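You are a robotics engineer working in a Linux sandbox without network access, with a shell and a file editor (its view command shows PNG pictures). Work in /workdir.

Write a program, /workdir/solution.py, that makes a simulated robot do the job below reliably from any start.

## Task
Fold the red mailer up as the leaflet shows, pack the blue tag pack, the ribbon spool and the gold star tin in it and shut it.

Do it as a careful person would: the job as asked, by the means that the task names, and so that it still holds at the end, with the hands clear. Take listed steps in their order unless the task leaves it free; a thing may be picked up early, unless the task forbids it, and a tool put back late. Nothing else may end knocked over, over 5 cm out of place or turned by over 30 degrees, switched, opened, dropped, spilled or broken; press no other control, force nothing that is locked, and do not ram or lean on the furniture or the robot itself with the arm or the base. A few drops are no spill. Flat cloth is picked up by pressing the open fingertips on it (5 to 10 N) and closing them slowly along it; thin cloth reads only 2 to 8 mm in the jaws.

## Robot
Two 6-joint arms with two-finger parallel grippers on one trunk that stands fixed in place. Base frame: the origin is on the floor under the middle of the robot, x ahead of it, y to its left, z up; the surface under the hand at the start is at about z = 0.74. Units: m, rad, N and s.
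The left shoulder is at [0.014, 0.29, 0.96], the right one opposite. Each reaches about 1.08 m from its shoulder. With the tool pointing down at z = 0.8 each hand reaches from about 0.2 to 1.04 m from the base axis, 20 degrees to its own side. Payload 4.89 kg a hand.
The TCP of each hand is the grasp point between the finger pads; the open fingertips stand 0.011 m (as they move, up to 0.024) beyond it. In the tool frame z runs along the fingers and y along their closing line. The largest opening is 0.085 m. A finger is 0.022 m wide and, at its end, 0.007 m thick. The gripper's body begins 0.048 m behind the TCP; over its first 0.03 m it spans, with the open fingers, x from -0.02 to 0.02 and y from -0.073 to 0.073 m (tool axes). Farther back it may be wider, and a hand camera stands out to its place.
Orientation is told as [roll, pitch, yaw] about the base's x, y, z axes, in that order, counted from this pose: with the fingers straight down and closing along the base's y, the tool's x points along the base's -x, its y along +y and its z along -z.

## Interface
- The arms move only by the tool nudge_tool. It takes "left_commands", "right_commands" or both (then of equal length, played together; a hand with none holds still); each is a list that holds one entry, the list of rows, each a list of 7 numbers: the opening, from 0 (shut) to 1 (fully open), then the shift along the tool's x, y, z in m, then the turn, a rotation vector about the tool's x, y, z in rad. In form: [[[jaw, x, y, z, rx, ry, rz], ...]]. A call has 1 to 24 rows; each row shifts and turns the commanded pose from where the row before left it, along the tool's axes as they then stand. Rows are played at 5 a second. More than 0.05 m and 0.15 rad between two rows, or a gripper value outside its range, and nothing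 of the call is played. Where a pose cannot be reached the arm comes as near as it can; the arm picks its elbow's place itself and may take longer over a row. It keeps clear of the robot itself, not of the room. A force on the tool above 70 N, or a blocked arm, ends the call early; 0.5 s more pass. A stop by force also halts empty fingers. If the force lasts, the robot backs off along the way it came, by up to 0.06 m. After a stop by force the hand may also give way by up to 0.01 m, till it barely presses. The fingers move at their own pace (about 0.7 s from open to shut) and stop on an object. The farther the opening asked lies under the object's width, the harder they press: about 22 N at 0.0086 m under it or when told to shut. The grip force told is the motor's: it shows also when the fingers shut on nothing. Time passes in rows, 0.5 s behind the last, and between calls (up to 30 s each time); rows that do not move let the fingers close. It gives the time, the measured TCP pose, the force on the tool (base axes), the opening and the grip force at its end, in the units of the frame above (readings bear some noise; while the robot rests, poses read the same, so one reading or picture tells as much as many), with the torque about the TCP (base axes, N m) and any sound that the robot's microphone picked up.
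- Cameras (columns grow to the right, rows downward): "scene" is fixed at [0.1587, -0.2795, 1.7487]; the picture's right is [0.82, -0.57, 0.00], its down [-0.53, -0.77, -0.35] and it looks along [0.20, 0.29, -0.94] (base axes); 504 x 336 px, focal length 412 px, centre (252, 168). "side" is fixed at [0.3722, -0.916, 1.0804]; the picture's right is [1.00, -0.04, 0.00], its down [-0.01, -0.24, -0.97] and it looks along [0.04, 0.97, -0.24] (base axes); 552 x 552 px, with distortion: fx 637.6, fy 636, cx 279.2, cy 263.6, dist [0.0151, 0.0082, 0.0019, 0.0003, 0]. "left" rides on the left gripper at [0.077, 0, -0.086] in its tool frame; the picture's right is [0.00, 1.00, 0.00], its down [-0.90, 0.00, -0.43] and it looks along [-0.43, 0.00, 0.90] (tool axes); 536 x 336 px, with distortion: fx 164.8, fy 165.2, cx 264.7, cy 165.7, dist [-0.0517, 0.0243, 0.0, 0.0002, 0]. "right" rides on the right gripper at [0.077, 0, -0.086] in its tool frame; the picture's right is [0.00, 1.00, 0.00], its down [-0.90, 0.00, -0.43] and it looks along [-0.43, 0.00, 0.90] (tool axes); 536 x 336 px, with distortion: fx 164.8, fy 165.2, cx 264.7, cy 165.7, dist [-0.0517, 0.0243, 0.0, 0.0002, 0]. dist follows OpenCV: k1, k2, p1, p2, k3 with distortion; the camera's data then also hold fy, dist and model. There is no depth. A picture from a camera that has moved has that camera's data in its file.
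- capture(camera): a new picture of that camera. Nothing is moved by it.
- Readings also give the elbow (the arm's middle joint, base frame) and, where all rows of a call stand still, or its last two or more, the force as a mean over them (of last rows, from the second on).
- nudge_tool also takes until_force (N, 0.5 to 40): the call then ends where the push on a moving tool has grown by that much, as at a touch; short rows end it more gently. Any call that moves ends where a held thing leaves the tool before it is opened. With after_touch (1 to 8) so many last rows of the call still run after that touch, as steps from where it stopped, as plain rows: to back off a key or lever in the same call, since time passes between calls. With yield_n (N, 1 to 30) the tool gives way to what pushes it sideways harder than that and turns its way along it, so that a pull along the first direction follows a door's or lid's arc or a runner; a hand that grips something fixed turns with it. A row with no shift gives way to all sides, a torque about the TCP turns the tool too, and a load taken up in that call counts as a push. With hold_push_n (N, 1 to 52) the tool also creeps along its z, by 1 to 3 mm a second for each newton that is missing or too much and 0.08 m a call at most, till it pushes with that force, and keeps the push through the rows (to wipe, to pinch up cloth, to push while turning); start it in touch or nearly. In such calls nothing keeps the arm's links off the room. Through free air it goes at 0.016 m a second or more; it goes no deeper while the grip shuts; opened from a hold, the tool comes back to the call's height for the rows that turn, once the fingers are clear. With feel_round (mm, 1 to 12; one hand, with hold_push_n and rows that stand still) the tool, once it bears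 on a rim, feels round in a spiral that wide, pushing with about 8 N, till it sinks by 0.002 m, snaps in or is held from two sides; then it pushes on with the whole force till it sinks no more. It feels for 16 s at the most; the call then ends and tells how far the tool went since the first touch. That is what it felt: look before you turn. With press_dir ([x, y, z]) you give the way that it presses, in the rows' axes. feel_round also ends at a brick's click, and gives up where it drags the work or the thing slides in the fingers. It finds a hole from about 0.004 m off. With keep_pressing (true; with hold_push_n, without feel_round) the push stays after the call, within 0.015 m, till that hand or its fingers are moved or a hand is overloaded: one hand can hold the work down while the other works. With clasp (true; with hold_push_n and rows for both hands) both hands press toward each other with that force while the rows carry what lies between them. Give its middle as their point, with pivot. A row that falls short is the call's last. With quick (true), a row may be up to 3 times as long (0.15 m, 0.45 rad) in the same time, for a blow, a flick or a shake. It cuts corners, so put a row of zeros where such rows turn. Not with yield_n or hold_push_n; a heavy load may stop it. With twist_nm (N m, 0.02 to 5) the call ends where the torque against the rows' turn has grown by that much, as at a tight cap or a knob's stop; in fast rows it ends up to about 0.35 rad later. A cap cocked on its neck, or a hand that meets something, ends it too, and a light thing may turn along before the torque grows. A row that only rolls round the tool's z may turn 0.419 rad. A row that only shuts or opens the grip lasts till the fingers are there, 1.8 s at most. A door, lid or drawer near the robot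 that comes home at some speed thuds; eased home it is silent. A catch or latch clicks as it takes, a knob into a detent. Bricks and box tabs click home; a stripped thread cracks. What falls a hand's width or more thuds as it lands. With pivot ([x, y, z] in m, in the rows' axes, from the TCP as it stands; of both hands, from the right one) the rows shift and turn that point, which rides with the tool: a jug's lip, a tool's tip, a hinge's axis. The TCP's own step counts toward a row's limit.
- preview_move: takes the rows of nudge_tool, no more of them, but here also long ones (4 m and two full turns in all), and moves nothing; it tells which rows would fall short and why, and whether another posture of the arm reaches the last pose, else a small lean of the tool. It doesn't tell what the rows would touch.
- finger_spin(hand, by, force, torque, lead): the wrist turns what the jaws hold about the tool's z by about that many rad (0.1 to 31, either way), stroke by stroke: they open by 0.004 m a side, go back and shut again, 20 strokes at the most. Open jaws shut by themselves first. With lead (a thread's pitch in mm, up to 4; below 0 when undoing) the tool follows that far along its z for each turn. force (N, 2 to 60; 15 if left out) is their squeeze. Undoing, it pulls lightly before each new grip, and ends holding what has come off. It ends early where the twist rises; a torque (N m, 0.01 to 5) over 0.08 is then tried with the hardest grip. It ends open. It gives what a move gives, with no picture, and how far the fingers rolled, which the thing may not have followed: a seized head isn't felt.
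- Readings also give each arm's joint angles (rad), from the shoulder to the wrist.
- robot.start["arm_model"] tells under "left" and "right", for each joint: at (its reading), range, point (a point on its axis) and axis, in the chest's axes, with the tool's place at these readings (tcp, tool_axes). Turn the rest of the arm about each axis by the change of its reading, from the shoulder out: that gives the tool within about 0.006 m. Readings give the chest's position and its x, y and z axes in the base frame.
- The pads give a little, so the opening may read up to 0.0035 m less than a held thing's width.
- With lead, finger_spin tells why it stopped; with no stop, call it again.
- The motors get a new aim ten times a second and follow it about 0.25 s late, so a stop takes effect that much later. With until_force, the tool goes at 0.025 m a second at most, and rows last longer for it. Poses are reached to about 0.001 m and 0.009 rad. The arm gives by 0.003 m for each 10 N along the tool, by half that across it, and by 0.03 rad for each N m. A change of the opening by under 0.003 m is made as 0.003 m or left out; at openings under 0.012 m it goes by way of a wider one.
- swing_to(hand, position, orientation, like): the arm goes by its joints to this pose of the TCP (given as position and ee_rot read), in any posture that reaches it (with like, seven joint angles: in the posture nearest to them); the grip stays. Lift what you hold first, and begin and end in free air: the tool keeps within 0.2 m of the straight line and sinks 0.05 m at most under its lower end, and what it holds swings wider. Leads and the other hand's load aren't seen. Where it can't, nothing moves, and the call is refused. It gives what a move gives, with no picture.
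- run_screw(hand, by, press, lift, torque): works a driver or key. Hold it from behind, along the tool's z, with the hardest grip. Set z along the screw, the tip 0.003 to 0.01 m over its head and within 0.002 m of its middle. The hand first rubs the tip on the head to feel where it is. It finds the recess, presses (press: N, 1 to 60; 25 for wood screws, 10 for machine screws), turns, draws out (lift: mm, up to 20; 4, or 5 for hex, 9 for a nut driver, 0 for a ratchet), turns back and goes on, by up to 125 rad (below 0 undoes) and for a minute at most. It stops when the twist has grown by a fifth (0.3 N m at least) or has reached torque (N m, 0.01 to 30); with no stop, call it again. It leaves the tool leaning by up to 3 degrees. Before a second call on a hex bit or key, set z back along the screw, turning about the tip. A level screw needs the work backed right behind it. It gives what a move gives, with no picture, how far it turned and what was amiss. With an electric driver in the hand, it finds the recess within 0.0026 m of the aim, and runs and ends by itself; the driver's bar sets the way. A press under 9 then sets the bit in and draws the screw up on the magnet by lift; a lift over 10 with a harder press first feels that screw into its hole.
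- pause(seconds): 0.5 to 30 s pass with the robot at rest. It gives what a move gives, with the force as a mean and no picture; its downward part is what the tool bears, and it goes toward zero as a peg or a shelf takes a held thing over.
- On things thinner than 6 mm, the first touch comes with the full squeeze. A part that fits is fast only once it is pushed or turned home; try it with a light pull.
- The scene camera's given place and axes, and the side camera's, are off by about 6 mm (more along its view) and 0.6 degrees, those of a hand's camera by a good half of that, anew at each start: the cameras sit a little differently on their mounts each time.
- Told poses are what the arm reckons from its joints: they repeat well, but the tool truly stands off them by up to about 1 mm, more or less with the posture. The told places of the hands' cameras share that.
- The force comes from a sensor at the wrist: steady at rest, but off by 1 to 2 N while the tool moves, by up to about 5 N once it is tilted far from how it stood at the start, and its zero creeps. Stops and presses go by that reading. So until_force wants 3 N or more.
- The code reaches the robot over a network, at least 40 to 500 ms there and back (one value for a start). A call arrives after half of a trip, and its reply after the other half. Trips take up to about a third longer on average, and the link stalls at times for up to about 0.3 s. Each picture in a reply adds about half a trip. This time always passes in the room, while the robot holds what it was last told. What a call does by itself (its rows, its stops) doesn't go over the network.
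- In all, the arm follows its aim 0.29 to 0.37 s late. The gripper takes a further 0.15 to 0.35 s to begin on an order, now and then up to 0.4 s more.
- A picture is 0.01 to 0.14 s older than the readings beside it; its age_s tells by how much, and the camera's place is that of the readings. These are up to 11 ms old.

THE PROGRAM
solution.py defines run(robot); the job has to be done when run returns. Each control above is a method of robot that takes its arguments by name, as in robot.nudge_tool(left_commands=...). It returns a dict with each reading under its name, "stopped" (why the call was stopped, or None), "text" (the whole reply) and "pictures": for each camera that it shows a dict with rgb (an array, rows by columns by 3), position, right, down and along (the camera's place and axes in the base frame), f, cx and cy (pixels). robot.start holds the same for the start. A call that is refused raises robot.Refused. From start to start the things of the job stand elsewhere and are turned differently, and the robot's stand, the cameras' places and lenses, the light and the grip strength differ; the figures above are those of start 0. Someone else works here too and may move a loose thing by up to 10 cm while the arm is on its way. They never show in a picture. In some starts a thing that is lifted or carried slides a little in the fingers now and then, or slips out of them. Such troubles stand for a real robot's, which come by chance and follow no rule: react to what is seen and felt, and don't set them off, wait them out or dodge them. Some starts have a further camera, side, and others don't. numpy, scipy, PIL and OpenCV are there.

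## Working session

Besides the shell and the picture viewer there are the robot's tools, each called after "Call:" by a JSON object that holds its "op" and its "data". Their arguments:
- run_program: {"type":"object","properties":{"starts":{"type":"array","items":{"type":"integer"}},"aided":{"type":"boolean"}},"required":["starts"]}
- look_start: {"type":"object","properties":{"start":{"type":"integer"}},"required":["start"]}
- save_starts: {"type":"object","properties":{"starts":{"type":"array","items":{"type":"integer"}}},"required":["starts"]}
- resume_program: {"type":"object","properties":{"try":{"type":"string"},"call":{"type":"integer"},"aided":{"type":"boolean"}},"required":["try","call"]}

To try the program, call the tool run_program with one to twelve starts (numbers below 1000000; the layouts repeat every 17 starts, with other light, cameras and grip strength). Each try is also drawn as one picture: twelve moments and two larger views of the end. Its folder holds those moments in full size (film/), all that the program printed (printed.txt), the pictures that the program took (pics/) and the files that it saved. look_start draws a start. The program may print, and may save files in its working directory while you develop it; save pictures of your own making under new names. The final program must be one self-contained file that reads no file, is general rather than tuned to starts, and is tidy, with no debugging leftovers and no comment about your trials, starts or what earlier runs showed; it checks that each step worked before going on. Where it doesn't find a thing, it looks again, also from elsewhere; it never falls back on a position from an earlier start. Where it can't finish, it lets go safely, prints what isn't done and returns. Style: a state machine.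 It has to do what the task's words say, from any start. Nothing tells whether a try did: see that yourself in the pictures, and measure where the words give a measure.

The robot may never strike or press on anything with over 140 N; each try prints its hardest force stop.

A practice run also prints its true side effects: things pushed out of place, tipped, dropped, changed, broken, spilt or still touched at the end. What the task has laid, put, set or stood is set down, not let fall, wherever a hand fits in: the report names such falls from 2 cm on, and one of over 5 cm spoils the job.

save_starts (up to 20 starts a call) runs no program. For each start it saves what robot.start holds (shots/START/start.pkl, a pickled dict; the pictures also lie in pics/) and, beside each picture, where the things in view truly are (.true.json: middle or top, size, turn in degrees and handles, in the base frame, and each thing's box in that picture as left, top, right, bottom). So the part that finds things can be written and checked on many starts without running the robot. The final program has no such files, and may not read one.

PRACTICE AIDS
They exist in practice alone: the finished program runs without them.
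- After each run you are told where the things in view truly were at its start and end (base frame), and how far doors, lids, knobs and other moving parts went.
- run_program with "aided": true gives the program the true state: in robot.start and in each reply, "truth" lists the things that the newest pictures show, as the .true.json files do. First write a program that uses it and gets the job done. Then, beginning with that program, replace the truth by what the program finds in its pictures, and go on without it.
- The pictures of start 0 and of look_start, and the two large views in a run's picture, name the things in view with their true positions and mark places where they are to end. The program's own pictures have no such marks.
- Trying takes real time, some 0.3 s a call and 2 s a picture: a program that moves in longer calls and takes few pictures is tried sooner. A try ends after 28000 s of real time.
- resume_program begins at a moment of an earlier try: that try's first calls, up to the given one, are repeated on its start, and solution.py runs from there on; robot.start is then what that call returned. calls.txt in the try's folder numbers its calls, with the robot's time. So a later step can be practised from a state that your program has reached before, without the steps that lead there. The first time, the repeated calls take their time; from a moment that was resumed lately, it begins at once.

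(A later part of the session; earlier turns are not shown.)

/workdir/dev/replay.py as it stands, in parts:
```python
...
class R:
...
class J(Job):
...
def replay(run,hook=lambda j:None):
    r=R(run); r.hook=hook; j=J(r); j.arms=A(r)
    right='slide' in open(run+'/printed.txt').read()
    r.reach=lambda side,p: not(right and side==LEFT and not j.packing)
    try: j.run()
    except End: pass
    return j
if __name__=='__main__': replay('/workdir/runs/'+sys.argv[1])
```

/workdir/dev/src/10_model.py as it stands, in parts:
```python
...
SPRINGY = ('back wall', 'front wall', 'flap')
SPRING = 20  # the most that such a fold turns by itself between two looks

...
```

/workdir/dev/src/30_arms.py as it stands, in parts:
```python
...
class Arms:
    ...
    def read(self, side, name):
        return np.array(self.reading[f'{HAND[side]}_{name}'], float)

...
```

```bash
cd /workdir && cat > dev/replay2.py <<'EOF'
# replay of old runs with the new bend_flap look: the previous three pictures are used again
import sys
exec(open('/workdir/dev/replay.py').read().split("if __name__")[0])
prev=[]
_cap=R.capture
def cap(s,camera):
    out=_cap(s,camera); prev.append(s.last[-1]); return out
R.capture=cap
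_bend=J.bend_flap
def bend(s):
    s.arms.robot.pics[:0]=prev[-3:]
    return _bend(s)
J.bend_flap=bend
replay('/workdir/runs/'+sys.argv[1])
EOF
mkdir -p tmp/rep1; ls tmp/rep0; (python3 dev/replay2.py 071_start339 > tmp/rep1/071_start339.txt 2>&1 & python3 dev/replay2.py 071_start324 > tmp/rep1/071_start324.txt 2>&1; wait); for r in 071_start339 071_start324; do echo == $r; diff -y -W 170 tmp/rep0/$r.txt tmp/rep1/$r.txt | head -90; done
```

```text
070_start310.txt
070_start311.txt
070_start312.txt
070_start313.txt
070_start314.txt
070_start315.txt
070_start316.txt
070_start322.txt
071_start323.txt
071_start324.txt
071_start325.txt
071_start326.txt
071_start334.txt
071_start335.txt
071_start336.txt
071_start337.txt
071_start338.txt
071_start339.txt
== 071_start339
search											search
survey											survey
    003 lrlrlrs x=699 y=137 yaw=-129 back wall=0 front wall=0 flap=0			    003 lrlrlrs x=699 y=137 yaw=-129 back wall=0 front wall=0 flap=0
raise lid										raise lid
    019 slr x=699 y=136 yaw=-129 back wall=0 front wall=0 flap=0			    019 slr x=699 y=136 yaw=-129 back wall=0 front wall=0 flap=0
    054 slr x=696 y=132 yaw=-127 back wall=52 front wall=0 flap=32			    054 slr x=696 y=132 yaw=-127 back wall=52 front wall=0 flap=32
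set wall back wall									set wall back wall
    069 slr x=696 y=133 yaw=-127 back wall=97 front wall=0 flap=32			    069 slr x=696 y=133 yaw=-127 back wall=97 front wall=0 flap=32
slide											slide
    074 slr x=696 y=132 yaw=-127 back wall=97 front wall=0 flap=33			    074 slr x=696 y=132 yaw=-127 back wall=97 front wall=0 flap=33
    088 slr x=695 y=86 yaw=-82 back wall=88 front wall=0 flap=108		    |	    088 slr x=695 y=86 yaw=-82 back wall=88 front wall=0 flap=33
slide											slide
    093 slr x=695 y=86 yaw=-82 back wall=88 front wall=0 flap=109		    |	    093 slr x=695 y=86 yaw=-82 back wall=88 front wall=0 flap=31
    105 slr x=691 y=81 yaw=-76 back wall=87 front wall=0 flap=113		    |	    105 slr x=691 y=81 yaw=-76 back wall=87 front wall=0 flap=31
raise front										raise front
    111 lr x=692 y=80 yaw=-76 back wall=86 front wall=0 flap=128		    |	    111 lr x=692 y=80 yaw=-76 back wall=86 front wall=0 flap=31
    125 slr x=696 y=82 yaw=-76 back wall=86 front wall=49 flap=127		    |	    125 slr x=696 y=82 yaw=-76 back wall=86 front wall=49 flap=30
set wall front wall									set wall front wall
    134 lr x=695 y=83 yaw=-76 back wall=86 front wall=49 flap=131		    |	    134 lr x=695 y=83 yaw=-76 back wall=86 front wall=49 flap=31
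    145 slr x=698 y=84 yaw=-75 back wall=86 front wall=93 flap=131		    |	    145 slr x=698 y=84 yaw=-75 back wall=86 front wall=93 flap=30
fold ears right										fold ears right
    153 lr x=699 y=83 yaw=-75 back wall=86 front wall=90 flap=123		    |	    153 lr x=699 y=83 yaw=-75 back wall=86 front wall=90 flap=32
    167 slr x=699 y=83 yaw=-75 back wall=85 front wall=87 flap=135		    |	    167 slr x=699 y=83 yaw=-75 back wall=85 front wall=87 flap=30
fold ears left										fold ears left
    175 lr x=698 y=83 yaw=-75 back wall=85 front wall=86 flap=132		    |	    175 lr x=698 y=83 yaw=-75 back wall=85 front wall=86 flap=33
    188 slr x=699 y=83 yaw=-75 back wall=86 front wall=86 flap=136		    |	    188 slr x=699 y=83 yaw=-75 back wall=86 front wall=86 flap=32
raise side left										raise side left
    204 slr x=700 y=83 yaw=-75 back wall=86 front wall=86 flap=136		    |	    204 slr x=700 y=83 yaw=-75 back wall=86 front wall=86 flap=31
roll side left										roll side left
    222 slr x=700 y=83 yaw=-75 back wall=88 front wall=87 flap=144		    |	    222 slr x=700 y=83 yaw=-75 back wall=88 front wall=87 flap=32
raise side right									raise side right
    230 lr x=701 y=83 yaw=-75 back wall=88 front wall=88 flap=135		    |	    230 lr x=701 y=83 yaw=-75 back wall=88 front wall=87 flap=31
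    245 slr x=702 y=84 yaw=-75 back wall=89 front wall=86 flap=144		    |	    245 slr x=702 y=84 yaw=-75 back wall=89 front wall=86 flap=30
roll side right										roll side right
    263 slr x=702 y=83 yaw=-75 back wall=90 front wall=86 flap=135		    |	    263 slr x=702 y=83 yaw=-75 back wall=90 front wall=86 flap=30
pack blue tag pack									pack blue tag pack
    268 slr x=703 y=85 yaw=-76 back wall=89 front wall=88 flap=142		    |	    268 slr x=703 y=85 yaw=-76 back wall=89 front wall=88 flap=29
make room										make room
make room										make room
pack ribbon spool									pack ribbon spool
    273 rsrrrrslr x=702 y=86 yaw=-76 back wall=89 front wall=88 flap=141	    |	    273 rsrrrrslr x=703 y=86 yaw=-76 back wall=89 front wall=88 flap=25
pack gold star tin									pack gold star tin
    306 rsrrslr x=703 y=86 yaw=-76 back wall=89 front wall=88 flap=141		    |	    306 rsrrslr x=703 y=86 yaw=-76 back wall=89 front wall=88 flap=25
fold wing left										fold wing left
    329 rsrrlr x=703 y=86 yaw=-75 back wall=89 front wall=88 flap=140		    |	    329 rsrrlr x=703 y=86 yaw=-75 back wall=89 front wall=88 flap=26
    362 slr x=703 y=87 yaw=-76 back wall=89 front wall=88 flap=141		    |	    362 slr x=703 y=86 yaw=-76 back wall=89 front wall=88 flap=25
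fold wing right										fold wing right
    369 lr x=702 y=86 yaw=-76 back wall=89 front wall=89 flap=137		    |	    369 lr x=702 y=87 yaw=-76 back wall=89 front wall=89 flap=25
    381 slr x=703 y=86 yaw=-76 back wall=89 front wall=88 flap=119		    |	    381 slr x=703 y=86 yaw=-76 back wall=89 front wall=88 flap=25
bend flap										bend flap
    387 lr x=703 y=86 yaw=-76 back wall=89 front wall=88 flap=119		    |	    381 slr x=703 y=86 yaw=-76 back wall=89 front wall=88 flap=25
										    >	    387 lr x=703 y=86 yaw=-76 back wall=89 front wall=88 flap=24
      out of step scene ['/workdir/runs/071_start339/pics/398_left.png']		      out of step scene ['/workdir/runs/071_start339/pics/398_left.png']
  setback: capture was refused: 							  setback: capture was refused: 
bend flap										bend flap
    398 lr x=704 y=86 yaw=-76 back wall=89 front wall=88 flap=120		    |	      out of step scene ['/workdir/runs/071_start339/pics/383_right.png']
      out of step scene ['/workdir/runs/071_start339/pics/410_left.png']	    <
  setback: capture was refused: 							  setback: capture was refused: 
bend flap										bend flap
    410 lr x=705 y=85 yaw=-76 back wall=89 front wall=88 flap=119		    |	      out of step scene ['/workdir/runs/071_start339/pics/383_right.png']
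      out of step scene ['/workdir/runs/071_start339/pics/421_left.png']	    <
  setback: capture was refused: 							  setback: capture was refused: 
bend flap										bend flap
    421 lr x=706 y=84 yaw=-76 back wall=89 front wall=88 flap=119		    |	      out of step scene ['/workdir/runs/071_start339/pics/383_right.png']
      out of step scene ['/workdir/runs/071_start339/pics/433_left.png']	    <
  setback: capture was refused: 							  setback: capture was refused: 
bend flap										bend flap
    433 lr x=706 y=83 yaw=-76 back wall=89 front wall=88 flap=120		    |	      out of step scene ['/workdir/runs/071_start339/pics/383_right.png']
      out of step scene ['/workdir/runs/071_start339/pics/444_left.png']	    <
  setback: capture was refused: 							  setback: capture was refused: 
bend flap										bend flap
    444 lr x=707 y=82 yaw=-76 back wall=89 front wall=88 flap=119		    |	      out of step scene ['/workdir/runs/071_start339/pics/383_right.png']
      out of step scene ['/workdir/runs/071_start339/pics/456_left.png']	    <
  setback: capture was refused: 							  setback: capture was refused: 
bend flap										bend flap
    456 lr x=708 y=81 yaw=-76 back wall=89 front wall=88 flap=119		    |	      out of step scene ['/workdir/runs/071_start339/pics/383_right.png']
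      out of step scene ['/workdir/runs/071_start339/pics/467_left.png']	    <
  setback: capture was refused: 							  setback: capture was refused: 
bend flap										bend flap
    467 lr x=708 y=80 yaw=-76 back wall=89 front wall=88 flap=119		    |	      out of step scene ['/workdir/runs/071_start339/pics/383_right.png']
      out of step scene []							    <
  setback: capture was refused: 							  setback: capture was refused: 
Not done: "bend flap" and the steps after it.						Not done: "bend flap" and the steps after it.
== 071_start324
search											search
survey											survey
    003 lrlrlrs x=365 y=100 yaw=-62 back wall=0 front wall=0 flap=0			    003 lrlrlrs x=365 y=100 yaw=-62 back wall=0 front wall=0 flap=0
raise lid										raise lid
    016 slr x=365 y=100 yaw=-62 back wall=0 front wall=0 flap=0				    016 slr x=365 y=100 yaw=-62 back wall=0 front wall=0 flap=0
    054 slr x=600 y=129 yaw=-90 back wall=67 front wall=0 flap=1			    054 slr x=600 y=129 yaw=-90 back wall=67 front wall=0 flap=1
set wall back wall									set wall back wall
    069 slr x=600 y=129 yaw=-90 back wall=98 front wall=0 flap=20			    069 slr x=600 y=129 yaw=-90 back wall=98 front wall=0 flap=20
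raise front										raise front
    078 lr x=601 y=129 yaw=-90 back wall=87 front wall=0 flap=19			    078 lr x=601 y=129 yaw=-90 back wall=87 front wall=0 flap=19
    092 slr x=604 y=130 yaw=-89 back wall=87 front wall=49 flap=20			    092 slr x=604 y=130 yaw=-89 back wall=87 front wall=49 flap=20
set wall front wall									set wall front wall
    101 lr x=604 y=131 yaw=-89 back wall=87 front wall=49 flap=19			    101 lr x=604 y=131 yaw=-89 back wall=87 front wall=49 flap=19
    112 slr x=606 y=132 yaw=-89 back wall=87 front wall=94 flap=19			    112 slr x=606 y=132 yaw=-89 back wall=87 front wall=94 flap=19
fold ears right										fold ears right
    121 lr x=607 y=132 yaw=-89 back wall=87 front wall=88 flap=19			    121 lr x=607 y=132 yaw=-89 back wall=87 front wall=88 flap=19
    134 slr x=607 y=132 yaw=-89 back wall=87 front wall=86 flap=19			    134 slr x=607 y=132 yaw=-89 back wall=87 front wall=86 flap=19
fold ears left										fold ears left
    143 lr x=607 y=131 yaw=-89 back wall=86 front wall=85 flap=20			    143 lr x=607 y=131 yaw=-89 back wall=86 front wall=85 flap=20
    156 slr x=607 y=132 yaw=-89 back wall=86 front wall=85 flap=21			    156 slr x=607 y=132 yaw=-89 back wall=86 front wall=85 flap=21
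raise side left										raise side left
    171 slr x=609 y=131 yaw=-88 back wall=86 front wall=85 flap=20			    171 slr x=609 y=131 yaw=-88 back wall=86 front wall=85 flap=20
roll side left										roll side left
    189 slr x=609 y=131 yaw=-89 back wall=88 front wall=87 flap=21			    189 slr x=609 y=131 yaw=-89 back wall=88 front wall=87 flap=21
raise side right									raise side right
    197 lr x=609 y=132 yaw=-89 back wall=88 front wall=86 flap=19			    197 lr x=609 y=132 yaw=-89 back wall=88 front wall=86 flap=19
    212 slr x=611 y=133 yaw=-89 back wall=89 front wall=86 flap=19			    212 slr x=611 y=133 yaw=-89 back wall=89 front wall=86 flap=19
roll side right										roll side right
    232 slr x=611 y=133 yaw=-89 back wall=90 front wall=86 flap=19			    232 slr x=611 y=133 yaw=-89 back wall=90 front wall=86 flap=19
pack blue tag pack									pack blue tag pack
    237 slr x=611 y=133 yaw=-89 back wall=90 front wall=88 flap=19			    237 slr x=611 y=133 yaw=-89 back wall=90 front wall=88 flap=19
make room										make room
make room										make room
pack ribbon spool									pack ribbon spool
    242 rsrrrrslr x=611 y=134 yaw=-89 back wall=90 front wall=88 flap=17		    242 rsrrrrslr x=611 y=134 yaw=-89 back wall=90 front wall=88 flap=17
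pack gold star tin									pack gold star tin
    273 rsrrslr x=612 y=134 yaw=-89 back wall=90 front wall=88 flap=17			    273 rsrrslr x=612 y=134 yaw=-89 back wall=90 front wall=88 flap=17
fold wing left										fold wing left
    298 rsrrlr x=610 y=135 yaw=-88 back wall=89 front wall=88 flap=17			    298 rsrrlr x=610 y=135 yaw=-88 back wall=89 front wall=88 flap=17
    332 slr x=612 y=135 yaw=-88 back wall=89 front wall=88 flap=16			    332 slr x=612 y=135 yaw=-88 back wall=89 front wall=88 flap=16
fold wing right										fold wing right
    339 lr x=611 y=135 yaw=-88 back wall=89 front wall=88 flap=15			    339 lr x=611 y=135 yaw=-88 back wall=89 front wall=88 flap=15
    351 slr x=611 y=136 yaw=-88 back wall=89 front wall=88 flap=16			    351 slr x=611 y=136 yaw=-88 back wall=89 front wall=88 flap=16
bend flap										bend flap
										    >	    351 slr x=611 y=136 yaw=-88 back wall=89 front wall=88 flap=16
    357 lr x=611 y=136 yaw=-88 back wall=89 front wall=88 flap=16			    357 lr x=611 y=136 yaw=-88 back wall=89 front wall=88 flap=16
    364 slr x=612 y=136 yaw=-88 back wall=90 front wall=88 flap=46			    364 slr x=612 y=136 yaw=-88 back wall=90 front wall=88 flap=46
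shut lid										shut lid
inspect											inspect
    379 slr x=612 y=136 yaw=-88 back wall=91 front wall=89 flap=89			    379 slr x=612 y=136 yaw=-88 back wall=91 front wall=89 flap=89
The mailer is folded, packed and shut.							The mailer is folded, packed and shut.
```

```bash
cd /workdir && sed -i 's/^SPRING = 20 /SPRING = 30 /' dev/src/10_model.py && grep -n "^SPRING" dev/src/10_model.py && dev/build.sh final && python3 -m py_compile solution.py && awk 'length>100' solution.py | wc -l && (python3 -m pyflakes solution.py 2>/dev/null; true) && (python3 dev/replay2.py 071_start339 > tmp/rep1/071_start339.txt 2>&1 & python3 dev/replay2.py 070_start322 > tmp/rep1/070_start322.txt 2>&1; wait); grep -o "flap=[-0-9]*" tmp/rep1/071_start339.txt | tr '\n' ' '; echo; grep -o "flap=[-0-9]*" tmp/rep1/070_start322.txt | tr '\n' ' '; tail -3 tmp/rep1/070_start322.txt; md5sum solution.py
```

```text
68:SPRINGY = ('back wall', 'front wall', 'flap')
69:SPRING = 30  # the most that such a fold turns by itself between two looks
0
flap=0 flap=0 flap=32 flap=32 flap=33 flap=33 flap=31 flap=31 flap=31 flap=30 flap=31 flap=30 flap=32 flap=30 flap=33 flap=32 flap=31 flap=32 flap=31 flap=30 flap=30 flap=29 flap=25 flap=25 flap=26 flap=25 flap=25 flap=25 flap=25 flap=24 
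flap=0 flap=0 flap=33 flap=34 flap=34 flap=32 flap=32 flap=32 flap=32 flap=32 flap=31 flap=31 flap=32 flap=32 flap=33 flap=33 flap=33 flap=32 flap=31 flap=31 flap=31 flap=30 flap=26 flap=27 flap=26 flap=27 flap=25 flap=27 flap=27 flap=25 flap=47 flap=89 inspect
    411 slr x=705 y=86 yaw=-75 back wall=92 front wall=89 flap=89
The mailer is folded, packed and shut.
4b744607d5c805aa512633f16ecd3711  solution.py
```

Call:
{"op": "run_program", "data": {"starts": [356,340,341,342,343,344,345,346,347,373]}}

```text
start 356: the program ran to its end; ended at 729 s after 391 calls; force stops 0; side effects: none; picture: runs/073_start356/film.png
truly, at the start (base frame, m): red mailer middle [0.699, 0.136, 0.741], turned -129.0 degrees; blue tag pack middle [0.542, -0.188, 0.756], turned -148.0 degrees; red mailer inside top [0.702, 0.134, 0.743], turned -129.0 degrees; ribbon spool middle [0.446, -0.036, 0.756], turned -148.0 degrees; gold star tin middle [0.494, -0.112, 0.756], turned -148.0 degrees; red mailer left front ear middle [0.698, 0.288, 0.741], turned to -0.0 degrees (shut 90.0, open 0.0); red mailer front wall middle [0.623, 0.198, 0.741], turned to 0.0 degrees (shut 90.0, open 0.0); red mailer left outer wall middle [0.781, 0.237, 0.741], turned to 0.0 degrees (shut 90.0, open 0.0); red mailer left wall top middle [0.806, 0.268, 0.741], turned to 0.0 degrees (shut 90.0, open 0.0); red mailer left inner wall middle [0.83, 0.299, 0.741], turned to 0.0 degrees (shut 90.0, open 0.0); red mailer right lid wing middle [0.781, -0.071, 0.741], turned to 0.0 degrees (shut 90.0, open 0.0); red mailer left back ear middle [0.848, 0.167, 0.741], turned to 0.0 degrees (shut 90.0, open 0.0); red mailer back wall middle [0.775, 0.074, 0.741], turned to -0.0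 degrees (shut 90.0, open 0.0); red mailer right front ear middle [0.55, 0.106, 0.741], turned to -0.0 degrees (shut 90.0, open 0.0); red mailer right back ear middle [0.7, -0.016, 0.741], turned to 0.0 degrees (shut 90.0, open 0.0); red mailer right outer wall middle [0.617, 0.035, 0.741], turned to 0.0 degrees (shut 90.0, open 0.0)
truly, at the end (base frame, m): red mailer middle [0.703, 0.082, 0.741], turned -69.0 degrees; blue tag pack middle [0.689, 0.128, 0.751], turned 23.0 degrees; red mailer inside top [0.707, 0.084, 0.743], turned -69.0 degrees; ribbon spool middle [0.736, 0.075, 0.751], turned -148.0 degrees; gold star tin middle [0.686, 0.056, 0.751], turned -147.0 degrees; red mailer left wall top middle [0.671, 0.167, 0.814], turned to 92.3 degrees (shut 90.0, open 0.0); red mailer right wall top middle [0.735, -0.002, 0.814], turned to 92.4 degrees (shut 90.0, open 0.0); red mailer left front ear middle [0.639, 0.155, 0.777], turned to 89.5 degrees (shut 90.0, open 0.0); red mailer right front ear middle [0.703, -0.014, 0.777], turned to 89.5 degrees (shut 90.0, open 0.0); red mailer left outer wall middle [0.67, 0.17, 0.778], turned to 89.6 degrees (shut 90.0, open 0.0); red mailer left lid wing middle [0.676, 0.156, 0.785], turned to 98.9 degrees (shut 90.0, open 0.0); red mailer right outer wall middle [0.736, -0.005, 0.778], turned to 89.6 degrees (shut 90.0, open 0.0); red mailer right lid wing middle [0.732, 0.008, 0.785], turned to 94.7 degrees (shut 90.0, open 0.0); red mailer left inner wall middle [0.672, 0.163, 0.778], turned to 87.1 degrees (shut 90.0, open 0.0); red mailer right inner wall middle [0.733, 0.002, 0.778], turned to 87.0 degrees (shut 90.0, open 0.0); red mailer left back ear middle [0.702, 0.179, 0.776], turned to 89.6 degrees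 (shut 90.0, open 0.0)
truly, parts that move: red mailer left front ear turns from 90 (shut) to 0 (open) degrees: -0 at the start, -72.8 to 154.4 on the way, 89.5 at the end; red mailer front wall turns from 90 (shut) to 0 (open) degrees: 0 at the start, 0 to 161.1 on the way, 89.3 at the end; red mailer left outer wall turns from 90 (shut) to 0 (open) degrees: 0 at the start, -1.1 to 90.4 on the way, 89.6 at the end; red mailer left wall top turns from 90 (shut) to 0 (open) degrees: 0 at the start, -4.2 to 94.5 on the way, 92.3 at the end; red mailer left inner wall turns from 90 (shut) to 0 (open) degrees: 0 at the start, -0.1 to 127.7 on the way, 87.1 at the end; red mailer right lid wing turns from 90 (shut) to 0 (open) degrees: 0 at the start, 0 to 164.6 on the way, 94.7 at the end; red mailer left back ear turns from 90 (shut) to 0 (open) degrees: 0 at the start, -72.9 to 152.2 on the way, 89.6 at the end; red mailer back wall turns from 90 (shut) to 0 (open) degrees: -0 at the start, -0 to 160.9 on the way, 91 at the end
search
survey
raise lid
set wall back wall
slide
slide
raise front
set wall front wall
fold ears right
fold ears left
raise side left
  setback: the edge slipped off the finger
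raise side left
roll side left
raise side right
roll side right
pack blue tag pack
make room
make room
pack ribbon spool
pack gold star tin
fold wing left
fold wing right
bend flap
shut lid
inspect
The mailer is folded, packed and shut.

start 340: the program ran to its end; ended at 652 s after 350 calls; force stops 0; side effects: none; picture: runs/073_start340/film.png
truly, at the start (base frame, m): red mailer middle [0.33, 0.094, 0.741], turned -75.0 degrees; blue tag pack middle [0.455, -0.27, 0.756], turned -78.0 degrees; red mailer inside top [0.334, 0.095, 0.743], turned -75.0 degrees; ribbon spool middle [0.279, -0.308, 0.756], turned -78.0 degrees; gold star tin middle [0.367, -0.289, 0.756], turned -78.0 degrees; red mailer right lid wing middle [0.547, 0.04, 0.741], turned to 0.0 degrees (shut 90.0, open 0.0); red mailer lid middle [0.518, 0.146, 0.741], turned to -0.0 degrees (shut 90.0, open 0.0); red mailer tuck flap middle [0.607, 0.17, 0.741], turned to -0.0 degrees (shut 90.0, open 0.0); red mailer right back ear middle [0.454, 0.006, 0.741], turned to 0.0 degrees (shut 90.0, open 0.0); red mailer back wall middle [0.425, 0.12, 0.741], turned to -0.0 degrees (shut 90.0, open 0.0); mailer leaflet middle [0.817, 0.146, 0.873], turned -84.0 degrees; red mailer left lid wing middle [0.489, 0.251, 0.741], turned to 0.0 degrees (shut 90.0, open 0.0); goods board middle [0.367, -0.289, 0.744], turned -78.0 degrees; red mailer left back ear middle [0.392, 0.233, 0.741], turned to 0.0 degrees (shut 90.0, open 0.0); red mailer right outer wall middle [0.364, -0.031, 0.741], turned to 0.0 degrees (shut 90.0, open 0.0); red mailer right wall top middle [0.375, -0.07, 0.741], turned to 0.0 degrees (shut 90.0, open 0.0)
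truly, at the end (base frame, m): red mailer middle [0.545, 0.082, 0.741], turned -93.0 degrees; blue tag pack middle [0.55, 0.13, 0.751], turned -2.0 degrees; red mailer inside top [0.549, 0.082, 0.743], turned -93.0 degrees; ribbon spool middle [0.573, 0.062, 0.751], turned 12.0 degrees; gold star tin middle [0.519, 0.065, 0.751], turned -78.0 degrees; red mailer left wall top middle [0.55, 0.172, 0.814], turned to 92.4 degrees (shut 90.0, open 0.0); red mailer right wall top middle [0.539, -0.008, 0.814], turned to 92.3 degrees (shut 90.0, open 0.0); red mailer left front ear middle [0.516, 0.174, 0.777], turned to 89.6 degrees (shut 90.0, open 0.0); red mailer right front ear middle [0.505, -0.005, 0.777], turned to 89.5 degrees (shut 90.0, open 0.0); red mailer left outer wall middle [0.55, 0.176, 0.778], turned to 89.6 degrees (shut 90.0, open 0.0); red mailer right outer wall middle [0.539, -0.011, 0.778], turned to 89.6 degrees (shut 90.0, open 0.0); red mailer left lid wing middle [0.551, 0.162, 0.785], turned to 95.1 degrees (shut 90.0, open 0.0); red mailer right lid wing middle [0.541, 0.003, 0.785], turned to 94.3 degrees (shut 90.0, open 0.0); red mailer left inner wall middle [0.55, 0.169, 0.778], turned to 87.0 degrees (shut 90.0, open 0.0); red mailer right inner wall middle [0.54, -0.004, 0.778], turned to 87.2 degrees (shut 90.0, open 0.0); red mailer left back ear middle [0.583, 0.17, 0.776], turned to 89.6 degrees (shut 90.0, open 0.0)
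truly, parts that move: red mailer right lid wing turns from 90 (shut) to 0 (open) degrees: 0 at the start, 0 to 163.6 on the way, 94.3 at the end; red mailer lid turns from 90 (shut) to 0 (open) degrees: -0 at the start, -3.2 to 91.2 on the way, 91.2 at the end; red mailer tuck flap turns from 90 (shut) to 0 (open) degrees: -0 at the start, -7 to 108.7 on the way, 88.5 at the end; red mailer right back ear turns from 90 (shut) to 0 (open) degrees: 0 at the start, -75.1 to 151.9 on the way, 89.6 at the end; red mailer back wall turns from 90 (shut) to 0 (open) degrees: -0 at the start, -0 to 161.5 on the way, 91 at the end; red mailer left lid wing turns from 90 (shut) to 0 (open) degrees: 0 at the start, 0 to 164.1 on the way, 95.1 at the end; red mailer left back ear turns from 90 (shut) to 0 (open) degrees: 0 at the start, -75.1 to 151.6 on the way, 89.6 at the end; red mailer right outer wall turns from 90 (shut) to 0 (open) degrees: 0 at the start, 0 to 90.4 on the way, 89.6 at the end
search
survey
raise lid
set wall back wall
raise front
set wall front wall
fold ears right
fold ears left
raise side left
roll side left
raise side right
roll side right
pack blue tag pack
make room
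make room
pack ribbon spool
pack gold star tin
fold wing left
fold wing right
bend flap
shut lid
inspect
The mailer is folded, packed and shut.

start 341: the program ran to its end; ended at 726 s after 344 calls; force stops 0; side effects: none; picture: runs/073_start341/film.png
truly, at the start (base frame, m): red mailer middle [0.365, 0.1, 0.741], turned -62.0 degrees; blue tag pack middle [0.505, -0.225, 0.756], turned -96.0 degrees; red mailer inside top [0.369, 0.102, 0.743], turned -62.0 degrees; ribbon spool middle [0.326, -0.207, 0.756], turned -96.0 degrees; gold star tin middle [0.415, -0.216, 0.756], turned -96.0 degrees; red mailer tuck flap middle [0.618, 0.236, 0.741], turned to -0.0 degrees (shut 90.0, open 0.0); mailer leaflet middle [0.911, 0.115, 0.873], turned -95.0 degrees; goods board middle [0.415, -0.216, 0.744], turned -96.0 degrees; red mailer lid middle [0.536, 0.192, 0.741], turned to -0.0 degrees (shut 90.0, open 0.0); red mailer right lid wing middle [0.588, 0.096, 0.741], turned to 0.0 degrees (shut 90.0, open 0.0); red mailer left lid wing middle [0.485, 0.288, 0.741], turned to 0.0 degrees (shut 90.0, open 0.0); red mailer right inner wall middle [0.464, -0.084, 0.741], turned to 0.0 degrees (shut 90.0, open 0.0); red mailer right wall top middle [0.446, -0.05, 0.741], turned to 0.0 degrees (shut 90.0, open 0.0); red mailer back wall middle [0.452, 0.146, 0.741], turned to -0.0 degrees (shut 90.0, open 0.0); red mailer right back ear middle [0.506, 0.042, 0.741], turned to 0.0 degrees (shut 90.0, open 0.0); red mailer left back ear middle [0.394, 0.249, 0.741], turned to 0.0 degrees (shut 90.0, open 0.0)
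truly, at the end (base frame, m): red mailer middle [0.614, 0.135, 0.741], turned -89.0 degrees; blue tag pack middle [0.617, 0.183, 0.751], turned -177.0 degrees; red mailer inside top [0.618, 0.135, 0.743], turned -89.0 degrees; ribbon spool middle [0.644, 0.118, 0.751], turned -65.0 degrees; gold star tin middle [0.591, 0.117, 0.751], turned -97.0 degrees; red mailer right wall top middle [0.617, 0.045, 0.814], turned to 91.9 degrees (shut 90.0, open 0.0); red mailer left wall top middle [0.612, 0.225, 0.815], turned to 90.2 degrees (shut 90.0, open 0.0); red mailer right front ear middle [0.582, 0.044, 0.777], turned to 89.5 degrees (shut 90.0, open 0.0); red mailer left front ear middle [0.578, 0.224, 0.777], turned to 89.5 degrees (shut 90.0, open 0.0); red mailer right outer wall middle [0.617, 0.042, 0.778], turned to 89.6 degrees (shut 90.0, open 0.0); red mailer right lid wing middle [0.618, 0.056, 0.785], turned to 96.2 degrees (shut 90.0, open 0.0); red mailer left outer wall middle [0.612, 0.229, 0.778], turned to 89.6 degrees (shut 90.0, open 0.0); red mailer left lid wing middle [0.614, 0.215, 0.785], turned to 94.8 degrees (shut 90.0, open 0.0); red mailer right inner wall middle [0.616, 0.049, 0.778], turned to 87.6 degrees (shut 90.0, open 0.0); red mailer left inner wall middle [0.612, 0.221, 0.779], turned to 89.3 degrees (shut 90.0, open 0.0); red mailer right back ear middle [0.65, 0.046, 0.776], turned to 89.6 degrees (shut 90.0, open 0.0)
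truly, parts that move: red mailer tuck flap turns from 90 (shut) to 0 (open) degrees: -0 at the start, -6.4 to 107.5 on the way, 88.5 at the end; red mailer lid turns from 90 (shut) to 0 (open) degrees: -0 at the start, -3.3 to 91.2 on the way, 91.2 at the end; red mailer right lid wing turns from 90 (shut) to 0 (open) degrees: 0 at the start, 0 to 164.6 on the way, 96.2 at the end; red mailer left lid wing turns from 90 (shut) to 0 (open) degrees: 0 at the start, 0 to 165.5 on the way, 94.8 at the end; red mailer right inner wall turns from 90 (shut) to 0 (open) degrees: 0 at the start, 0 to 129.7 on the way, 87.6 at the end; red mailer right wall top turns from 90 (shut) to 0 (open) degrees: 0 at the start, -4.3 to 94.1 on the way, 91.9 at the end; red mailer back wall turns from 90 (shut) to 0 (open) degrees: -0 at the start, -0 to 161.2 on the way, 91 at the end; red mailer right back ear turns from 90 (shut) to 0 (open) degrees: 0 at the start, -74 to 153.2 on the way, 89.6 at the end
search
survey
raise lid
set wall back wall
raise front
set wall front wall
fold ears right
fold ears left
raise side left
roll side left
raise side right
roll side right
pack blue tag pack
make room
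make room
pack ribbon spool
pack gold star tin
fold wing left
fold wing right
bend flap
shut lid
inspect
The mailer is folded, packed and shut.

start 342: the program ran to its end; ended at 644 s after 344 calls; force stops 0; side effects: none; picture: runs/073_start342/film.png
truly, at the start (base frame, m): red mailer middle [0.338, 0.141, 0.741], turned -96.0 degrees; blue tag pack middle [0.492, -0.188, 0.756], turned -92.0 degrees; red mailer inside top [0.342, 0.141, 0.743], turned -96.0 degrees; ribbon spool middle [0.312, -0.181, 0.756], turned -92.0 degrees; gold star tin middle [0.402, -0.185, 0.756], turned -92.0 degrees; red mailer left lid wing middle [0.543, 0.23, 0.741], turned to 0.0 degrees (shut 90.0, open 0.0); red mailer tuck flap middle [0.623, 0.112, 0.741], turned to -0.0 degrees (shut 90.0, open 0.0); red mailer lid middle [0.531, 0.121, 0.741], turned to -0.0 degrees (shut 90.0, open 0.0); red mailer left back ear middle [0.446, 0.248, 0.741], turned to 0.0 degrees (shut 90.0, open 0.0); mailer leaflet middle [0.798, 0.071, 0.873], turned -94.0 degrees; red mailer back wall middle [0.435, 0.131, 0.741], turned to -0.0 degrees (shut 90.0, open 0.0); goods board middle [0.402, -0.185, 0.744], turned -92.0 degrees; red mailer left outer wall middle [0.351, 0.271, 0.741], turned to 0.0 degrees (shut 90.0, open 0.0); red mailer left wall top middle [0.355, 0.31, 0.741], turned to 0.0 degrees (shut 90.0, open 0.0); red mailer left inner wall middle [0.359, 0.349, 0.741], turned to 0.0 degrees (shut 90.0, open 0.0); red mailer right lid wing middle [0.52, 0.012, 0.741], turned to 0.0 degrees (shut 90.0, open 0.0)
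truly, at the end (base frame, m): red mailer middle [0.535, 0.2, 0.741], turned -91.0 degrees; blue tag pack middle [0.539, 0.247, 0.751], turned 1.0 degrees; red mailer inside top [0.539, 0.2, 0.743], turned -91.0 degrees; ribbon spool middle [0.563, 0.181, 0.751], turned -91.0 degrees; gold star tin middle [0.509, 0.182, 0.751], turned -90.0 degrees; red mailer right wall top middle [0.533, 0.11, 0.814], turned to 91.9 degrees (shut 90.0, open 0.0); red mailer left wall top middle [0.537, 0.29, 0.814], turned to 92.5 degrees (shut 90.0, open 0.0); red mailer right front ear middle [0.498, 0.11, 0.777], turned to 89.5 degrees (shut 90.0, open 0.0); red mailer left front ear middle [0.503, 0.291, 0.777], turned to 89.5 degrees (shut 90.0, open 0.0); red mailer right outer wall middle [0.532, 0.106, 0.778], turned to 89.6 degrees (shut 90.0, open 0.0); red mailer right lid wing middle [0.534, 0.12, 0.785], turned to 95.0 degrees (shut 90.0, open 0.0); red mailer left outer wall middle [0.537, 0.293, 0.778], turned to 89.6 degrees (shut 90.0, open 0.0); red mailer right inner wall middle [0.533, 0.113, 0.778], turned to 87.6 degrees (shut 90.0, open 0.0); red mailer left lid wing middle [0.538, 0.279, 0.785], turned to 96.3 degrees (shut 90.0, open 0.0); red mailer left inner wall middle [0.537, 0.286, 0.778], turned to 86.9 degrees (shut 90.0, open 0.0); red mailer right back ear middle [0.566, 0.109, 0.776], turned to 89.6 degrees (shut 90.0, open 0.0)
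truly, parts that move: red mailer left lid wing turns from 90 (shut) to 0 (open) degrees: 0 at the start, 0 to 166.3 on the way, 96.3 at the end; red mailer tuck flap turns from 90 (shut) to 0 (open) degrees: -0 at the start, -7.4 to 108.2 on the way, 88.5 at the end; red mailer lid turns from 90 (shut) to 0 (open) degrees: -0 at the start, -3.2 to 91.2 on the way, 91.2 at the end; red mailer left back ear turns from 90 (shut) to 0 (open) degrees: 0 at the start, -75.5 to 150.3 on the way, 89.6 at the end; red mailer back wall turns from 90 (shut) to 0 (open) degrees: -0 at the start, -0 to 161.6 on the way, 91 at the end; red mailer left outer wall turns from 90 (shut) to 0 (open) degrees: 0 at the start, 0 to 90.4 on the way, 89.6 at the end; red mailer left wall top turns from 90 (shut) to 0 (open) degrees: 0 at the start, -4 to 94.3 on the way, 92.5 at the end; red mailer left inner wall turns from 90 (shut) to 0 (open) degrees: 0 at the start, 0 to 124.9 on the way, 86.9 at the end
search
survey
raise lid
set wall back wall
raise front
set wall front wall
fold ears right
fold ears left
raise side left
roll side left
raise side right
roll side right
pack blue tag pack
make room
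make room
pack ribbon spool
pack gold star tin
fold wing left
fold wing right
bend flap
shut lid
inspect
The mailer is folded, packed and shut.

start 343: the program ran to its end; ended at 679 s after 347 calls; force stops 0; side effects: none; picture: runs/073_start343/film.png
truly, at the start (base frame, m): red mailer middle [0.382, 0.092, 0.741], turned -62.0 degrees; blue tag pack middle [0.529, -0.259, 0.756], turned -92.0 degrees; red mailer inside top [0.385, 0.093, 0.743], turned -62.0 degrees; ribbon spool middle [0.349, -0.253, 0.756], turned -92.0 degrees; gold star tin middle [0.439, -0.256, 0.756], turned -92.0 degrees; red mailer right lid wing middle [0.605, 0.087, 0.741], turned to 0.0 degrees (shut 90.0, open 0.0); red mailer right back ear middle [0.523, 0.034, 0.741], turned to 0.0 degrees (shut 90.0, open 0.0); red mailer back wall middle [0.468, 0.138, 0.741], turned to -0.0 degrees (shut 90.0, open 0.0); red mailer lid middle [0.553, 0.184, 0.741], turned to -0.0 degrees (shut 90.0, open 0.0); goods board middle [0.439, -0.256, 0.744], turned -92.0 degrees; red mailer right outer wall middle [0.444, -0.023, 0.741], turned to 0.0 degrees (shut 90.0, open 0.0); red mailer right wall top middle [0.462, -0.058, 0.741], turned to 0.0 degrees (shut 90.0, open 0.0); red mailer tuck flap middle [0.635, 0.228, 0.741], turned to -0.0 degrees (shut 90.0, open 0.0); red mailer right inner wall middle [0.481, -0.093, 0.741], turned to 0.0 degrees (shut 90.0, open 0.0); red mailer left lid wing middle [0.501, 0.28, 0.741], turned to 0.0 degrees (shut 90.0, open 0.0); red mailer left back ear middle [0.411, 0.241, 0.741], turned to 0.0 degrees (shut 90.0, open 0.0)
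truly, at the end (base frame, m): red mailer middle [0.611, 0.093, 0.741], turned -89.0 degrees; blue tag pack middle [0.615, 0.141, 0.751], turned -178.0 degrees; red mailer inside top [0.615, 0.093, 0.743], turned -89.0 degrees; ribbon spool middle [0.641, 0.075, 0.751], turned -62.0 degrees; gold star tin middle [0.587, 0.074, 0.751], turned -92.0 degrees; red mailer left wall top middle [0.61, 0.184, 0.814], turned to 92.3 degrees (shut 90.0, open 0.0); red mailer right wall top middle [0.613, 0.003, 0.814], turned to 92.3 degrees (shut 90.0, open 0.0); red mailer left front ear middle [0.576, 0.183, 0.777], turned to 89.5 degrees (shut 90.0, open 0.0); red mailer right front ear middle [0.578, 0.003, 0.777], turned to 89.5 degrees (shut 90.0, open 0.0); red mailer left outer wall middle [0.61, 0.187, 0.778], turned to 89.6 degrees (shut 90.0, open 0.0); red mailer right outer wall middle [0.613, 0.0, 0.778], turned to 89.6 degrees (shut 90.0, open 0.0); red mailer left lid wing middle [0.611, 0.173, 0.785], turned to 96.0 degrees (shut 90.0, open 0.0); red mailer right lid wing middle [0.614, 0.015, 0.785], turned to 96.9 degrees (shut 90.0, open 0.0); red mailer left inner wall middle [0.61, 0.18, 0.778], turned to 87.2 degrees (shut 90.0, open 0.0); red mailer right inner wall middle [0.613, 0.007, 0.778], turned to 87.2 degrees (shut 90.0, open 0.0); red mailer left back ear middle [0.643, 0.184, 0.776], turned to 89.6 degrees (shut 90.0, open 0.0)
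truly, parts that move: red mailer right lid wing turns from 90 (shut) to 0 (open) degrees: 0 at the start, 0 to 165 on the way, 96.9 at the end; red mailer right back ear turns from 90 (shut) to 0 (open) degrees: 0 at the start, -74.4 to 150.6 on the way, 89.6 at the end; red mailer back wall turns from 90 (shut) to 0 (open) degrees: -0 at the start, -0 to 161.4 on the way, 91 at the end; red mailer lid turns from 90 (shut) to 0 (open) degrees: -0 at the start, -3.4 to 91.2 on the way, 91.2 at the end; red mailer right outer wall turns from 90 (shut) to 0 (open) degrees: 0 at the start, -0.2 to 90.4 on the way, 89.6 at the end; red mailer right wall top turns from 90 (shut) to 0 (open) degrees: 0 at the start, -4 to 94.6 on the way, 92.3 at the end; red mailer tuck flap turns from 90 (shut) to 0 (open) degrees: -0 at the start, -6.4 to 106.8 on the way, 88.5 at the end; red mailer right inner wall turns from 90 (shut) to 0 (open) degrees: 0 at the start, 0 to 128.9 on the way, 87.2 at the end
search
survey
raise lid
set wall back wall
raise front
set wall front wall
fold ears right
fold ears left
raise side left
roll side left
raise side right
roll side right
pack blue tag pack
make room
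make room
pack ribbon spool
pack gold star tin
fold wing left
fold wing right
bend flap
shut lid
inspect
The mailer is folded, packed and shut.

start 344: the program ran to its end; ended at 651 s after 343 calls; force stops 0; side effects: none; picture: runs/073_start344/film.png
truly, at the start (base frame, m): red mailer middle [0.321, 0.151, 0.741], turned -104.0 degrees; blue tag pack middle [0.463, -0.163, 0.756], turned -75.0 degrees; red mailer inside top [0.325, 0.15, 0.743], turned -104.0 degrees; ribbon spool middle [0.289, -0.21, 0.756], turned -75.0 degrees; gold star tin middle [0.376, -0.187, 0.756], turned -75.0 degrees; red mailer left lid wing middle [0.536, 0.209, 0.741], turned to 0.0 degrees (shut 90.0, open 0.0); red mailer lid middle [0.509, 0.103, 0.741], turned to -0.0 degrees (shut 90.0, open 0.0); red mailer tuck flap middle [0.599, 0.08, 0.741], turned to -0.0 degrees (shut 90.0, open 0.0); red mailer back wall middle [0.416, 0.127, 0.741], turned to -0.0 degrees (shut 90.0, open 0.0); red mailer left back ear middle [0.444, 0.241, 0.741], turned to 0.0 degrees (shut 90.0, open 0.0); red mailer right lid wing middle [0.482, -0.003, 0.741], turned to 0.0 degrees (shut 90.0, open 0.0); red mailer right back ear middle [0.385, 0.013, 0.741], turned to 0.0 degrees (shut 90.0, open 0.0); goods board middle [0.376, -0.187, 0.744], turned -75.0 degrees; mailer leaflet middle [0.833, 0.243, 0.873], turned -79.0 degrees; red mailer left outer wall middle [0.353, 0.277, 0.741], turned to 0.0 degrees (shut 90.0, open 0.0); red mailer left wall top middle [0.363, 0.316, 0.741], turned to 0.0 degrees (shut 90.0, open 0.0)
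truly, at the end (base frame, m): red mailer middle [0.559, 0.202, 0.741], turned -88.0 degrees; blue tag pack middle [0.561, 0.25, 0.751], turned 2.0 degrees; red mailer inside top [0.563, 0.202, 0.743], turned -88.0 degrees; ribbon spool middle [0.59, 0.185, 0.751], turned -43.0 degrees; gold star tin middle [0.535, 0.183, 0.751], turned -74.0 degrees; red mailer right wall top middle [0.562, 0.112, 0.814], turned to 92.1 degrees (shut 90.0, open 0.0); red mailer left wall top middle [0.556, 0.292, 0.814], turned to 92.3 degrees (shut 90.0, open 0.0); red mailer right front ear middle [0.528, 0.111, 0.777], turned to 89.5 degrees (shut 90.0, open 0.0); red mailer left front ear middle [0.522, 0.291, 0.777], turned to 89.5 degrees (shut 90.0, open 0.0); red mailer right outer wall middle [0.562, 0.108, 0.778], turned to 89.6 degrees (shut 90.0, open 0.0); red mailer left outer wall middle [0.556, 0.295, 0.778], turned to 89.6 degrees (shut 90.0, open 0.0); red mailer right lid wing middle [0.563, 0.123, 0.785], turned to 96.9 degrees (shut 90.0, open 0.0); red mailer left lid wing middle [0.557, 0.28, 0.785], turned to 97.4 degrees (shut 90.0, open 0.0); red mailer right inner wall middle [0.562, 0.115, 0.778], turned to 87.3 degrees (shut 90.0, open 0.0); red mailer left inner wall middle [0.556, 0.288, 0.778], turned to 87.1 degrees (shut 90.0, open 0.0); red mailer right back ear middle [0.595, 0.113, 0.776], turned to 89.6 degrees (shut 90.0, open 0.0)
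truly, parts that move: red mailer left lid wing turns from 90 (shut) to 0 (open) degrees: 0 at the start, 0 to 167.3 on the way, 97.4 at the end; red mailer lid turns from 90 (shut) to 0 (open) degrees: -0 at the start, -1.8 to 91.2 on the way, 91.2 at the end; red mailer tuck flap turns from 90 (shut) to 0 (open) degrees: -0 at the start, -7.1 to 107.6 on the way, 88.5 at the end; red mailer back wall turns from 90 (shut) to 0 (open) degrees: -0 at the start, -0 to 161.6 on the way, 91 at the end; red mailer left back ear turns from 90 (shut) to 0 (open) degrees: 0 at the start, -75.2 to 150.9 on the way, 89.6 at the end; red mailer right lid wing turns from 90 (shut) to 0 (open) degrees: 0 at the start, 0 to 167.5 on the way, 96.9 at the end; red mailer right back ear turns from 90 (shut) to 0 (open) degrees: 0 at the start, -75.2 to 152.4 on the way, 89.6 at the end; red mailer left outer wall turns from 90 (shut) to 0 (open) degrees: 0 at the start, 0 to 90.4 on the way, 89.6 at the end
search
survey
raise lid
set wall back wall
raise front
set wall front wall
fold ears right
fold ears left
raise side left
roll side left
raise side right
roll side right
pack blue tag pack
make room
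make room
pack ribbon spool
pack gold star tin
fold wing left
fold wing right
bend flap
shut lid
inspect
The mailer is folded, packed and shut.

start 345: the program ran to its end; ended at 647 s after 342 calls; force stops 0; side effects: none; picture: runs/073_start345/film.png
truly, at the start (base frame, m): red mailer middle [0.429, 0.119, 0.741], turned -87.0 degrees; blue tag pack middle [0.589, -0.278, 0.756], turned -93.0 degrees; red mailer inside top [0.433, 0.119, 0.743], turned -87.0 degrees; ribbon spool middle [0.409, -0.27, 0.756], turned -93.0 degrees; gold star tin middle [0.499, -0.274, 0.756], turned -93.0 degrees; goods board middle [0.499, -0.274, 0.744], turned -93.0 degrees; red mailer back wall middle [0.527, 0.123, 0.741], turned to -0.0 degrees (shut 90.0, open 0.0); red mailer lid middle [0.623, 0.127, 0.741], turned to -0.0 degrees (shut 90.0, open 0.0); red mailer right back ear middle [0.531, 0.005, 0.741], turned to 0.0 degrees (shut 90.0, open 0.0); red mailer left back ear middle [0.52, 0.24, 0.741], turned to 0.0 degrees (shut 90.0, open 0.0); red mailer right lid wing middle [0.628, 0.018, 0.741], turned to 0.0 degrees (shut 90.0, open 0.0); red mailer left lid wing middle [0.618, 0.237, 0.741], turned to 0.0 degrees (shut 90.0, open 0.0); red mailer tuck flap middle [0.716, 0.132, 0.741], turned to -0.0 degrees (shut 90.0, open 0.0); red mailer right outer wall middle [0.435, -0.011, 0.741], turned to 0.0 degrees (shut 90.0, open 0.0); red mailer left outer wall middle [0.423, 0.248, 0.741], turned to 0.0 degrees (shut 90.0, open 0.0); red mailer right wall top middle [0.436, -0.051, 0.741], turned to 0.0 degrees (shut 90.0, open 0.0)
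truly, at the end (base frame, m): red mailer middle [0.626, 0.085, 0.741], turned -88.0 degrees; blue tag pack middle [0.627, 0.132, 0.751], turned -175.0 degrees; red mailer inside top [0.63, 0.085, 0.743], turned -88.0 degrees; ribbon spool middle [0.657, 0.068, 0.751], turned -92.0 degrees; gold star tin middle [0.602, 0.066, 0.751], turned -96.0 degrees; red mailer right wall top middle [0.629, -0.005, 0.814], turned to 92.4 degrees (shut 90.0, open 0.0); red mailer left wall top middle [0.622, 0.175, 0.814], turned to 92.7 degrees (shut 90.0, open 0.0); red mailer right front ear middle [0.595, -0.006, 0.777], turned to 89.5 degrees (shut 90.0, open 0.0); red mailer left front ear middle [0.588, 0.174, 0.777], turned to 89.6 degrees (shut 90.0, open 0.0); red mailer right outer wall middle [0.63, -0.008, 0.778], turned to 89.6 degrees (shut 90.0, open 0.0); red mailer right lid wing middle [0.63, 0.006, 0.785], turned to 95.4 degrees (shut 90.0, open 0.0); red mailer left outer wall middle [0.622, 0.179, 0.778], turned to 89.6 degrees (shut 90.0, open 0.0); red mailer left lid wing middle [0.624, 0.163, 0.785], turned to 98.2 degrees (shut 90.0, open 0.0); red mailer right inner wall middle [0.629, -0.001, 0.778], turned to 87.1 degrees (shut 90.0, open 0.0); red mailer left inner wall middle [0.623, 0.171, 0.778], turned to 86.7 degrees (shut 90.0, open 0.0); red mailer right back ear middle [0.663, -0.004, 0.776], turned to 89.6 degrees (shut 90.0, open 0.0)
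truly, parts that move: red mailer back wall turns from 90 (shut) to 0 (open) degrees: -0 at the start, -0 to 160.9 on the way, 91 at the end; red mailer lid turns from 90 (shut) to 0 (open) degrees: -0 at the start, -3.1 to 91.2 on the way, 91.2 at the end; red mailer right back ear turns from 90 (shut) to 0 (open) degrees: 0 at the start, -72.7 to 152.2 on the way, 89.6 at the end; red mailer left back ear turns from 90 (shut) to 0 (open) degrees: 0 at the start, -72.7 to 152.3 on the way, 89.6 at the end; red mailer right lid wing turns from 90 (shut) to 0 (open) degrees: 0 at the start, 0 to 165.4 on the way, 95.4 at the end; red mailer left lid wing turns from 90 (shut) to 0 (open) degrees: 0 at the start, 0 to 167.3 on the way, 98.2 at the end; red mailer tuck flap turns from 90 (shut) to 0 (open) degrees: -0 at the start, -6.2 to 107.6 on the way, 88.5 at the end; red mailer right outer wall turns from 90 (shut) to 0 (open) degrees: 0 at the start, -0.7 to 90.4 on the way, 89.6 at the end
search
survey
raise lid
set wall back wall
raise front
set wall front wall
fold ears right
fold ears left
raise side left
roll side left
raise side right
roll side right
pack blue tag pack
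make room
make room
pack ribbon spool
pack gold star tin
fold wing left
fold wing right
bend flap
shut lid
inspect
The mailer is folded, packed and shut.

start 346: the program ran to its end; ended at 674 s after 363 calls; force stops 0; side effects: none; picture: runs/073_start346/film.png
truly, at the start (base frame, m): red mailer middle [0.422, 0.111, 0.741], turned -95.0 degrees; blue tag pack middle [0.449, -0.395, 0.756], turned -161.0 degrees; red mailer inside top [0.426, 0.111, 0.743], turned -95.0 degrees; ribbon spool middle [0.39, -0.225, 0.756], turned -161.0 degrees; gold star tin middle [0.42, -0.31, 0.756], turned -161.0 degrees; red mailer lid middle [0.615, 0.094, 0.741], turned to -0.0 degrees (shut 90.0, open 0.0); red mailer tuck flap middle [0.708, 0.086, 0.741], turned to -0.0 degrees (shut 90.0, open 0.0); red mailer right lid wing middle [0.606, -0.015, 0.741], turned to 0.0 degrees (shut 90.0, open 0.0); red mailer back wall middle [0.52, 0.103, 0.741], turned to -0.0 degrees (shut 90.0, open 0.0); red mailer right back ear middle [0.508, -0.014, 0.741], turned to 0.0 degrees (shut 90.0, open 0.0); red mailer left lid wing middle [0.625, 0.203, 0.741], turned to 0.0 degrees (shut 90.0, open 0.0); red mailer left back ear middle [0.529, 0.22, 0.741], turned to 0.0 degrees (shut 90.0, open 0.0); mailer leaflet middle [0.952, 0.065, 0.873], turned -85.0 degrees; goods board middle [0.42, -0.31, 0.744], turned -161.0 degrees; red mailer right outer wall middle [0.41, -0.018, 0.741], turned to 0.0 degrees (shut 90.0, open 0.0); red mailer right wall top middle [0.407, -0.058, 0.741], turned to 0.0 degrees (shut 90.0, open 0.0)
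truly, at the end (base frame, m): red mailer middle [0.628, 0.093, 0.741], turned -87.0 degrees; blue tag pack middle [0.63, 0.141, 0.751], turned -175.0 degrees; red mailer inside top [0.632, 0.093, 0.743], turned -87.0 degrees; ribbon spool middle [0.658, 0.076, 0.751], turned -160.0 degrees; gold star tin middle [0.602, 0.074, 0.751], turned -161.0 degrees; red mailer right wall top middle [0.632, 0.003, 0.814], turned to 91.9 degrees (shut 90.0, open 0.0); red mailer left wall top middle [0.623, 0.183, 0.814], turned to 92.3 degrees (shut 90.0, open 0.0); red mailer right front ear middle [0.598, 0.001, 0.777], turned to 89.5 degrees (shut 90.0, open 0.0); red mailer left front ear middle [0.589, 0.181, 0.777], turned to 89.6 degrees (shut 90.0, open 0.0); red mailer right outer wall middle [0.632, -0.001, 0.778], turned to 89.6 degrees (shut 90.0, open 0.0); red mailer left outer wall middle [0.623, 0.186, 0.778], turned to 89.6 degrees (shut 90.0, open 0.0); red mailer right lid wing middle [0.633, 0.014, 0.785], turned to 95.8 degrees (shut 90.0, open 0.0); red mailer left lid wing middle [0.625, 0.172, 0.785], turned to 96.6 degrees (shut 90.0, open 0.0); red mailer right inner wall middle [0.632, 0.007, 0.778], turned to 87.5 degrees (shut 90.0, open 0.0); red mailer left inner wall middle [0.624, 0.179, 0.778], turned to 87.1 degrees (shut 90.0, open 0.0); red mailer right back ear middle [0.665, 0.005, 0.776], turned to 89.6 degrees (shut 90.0, open 0.0)
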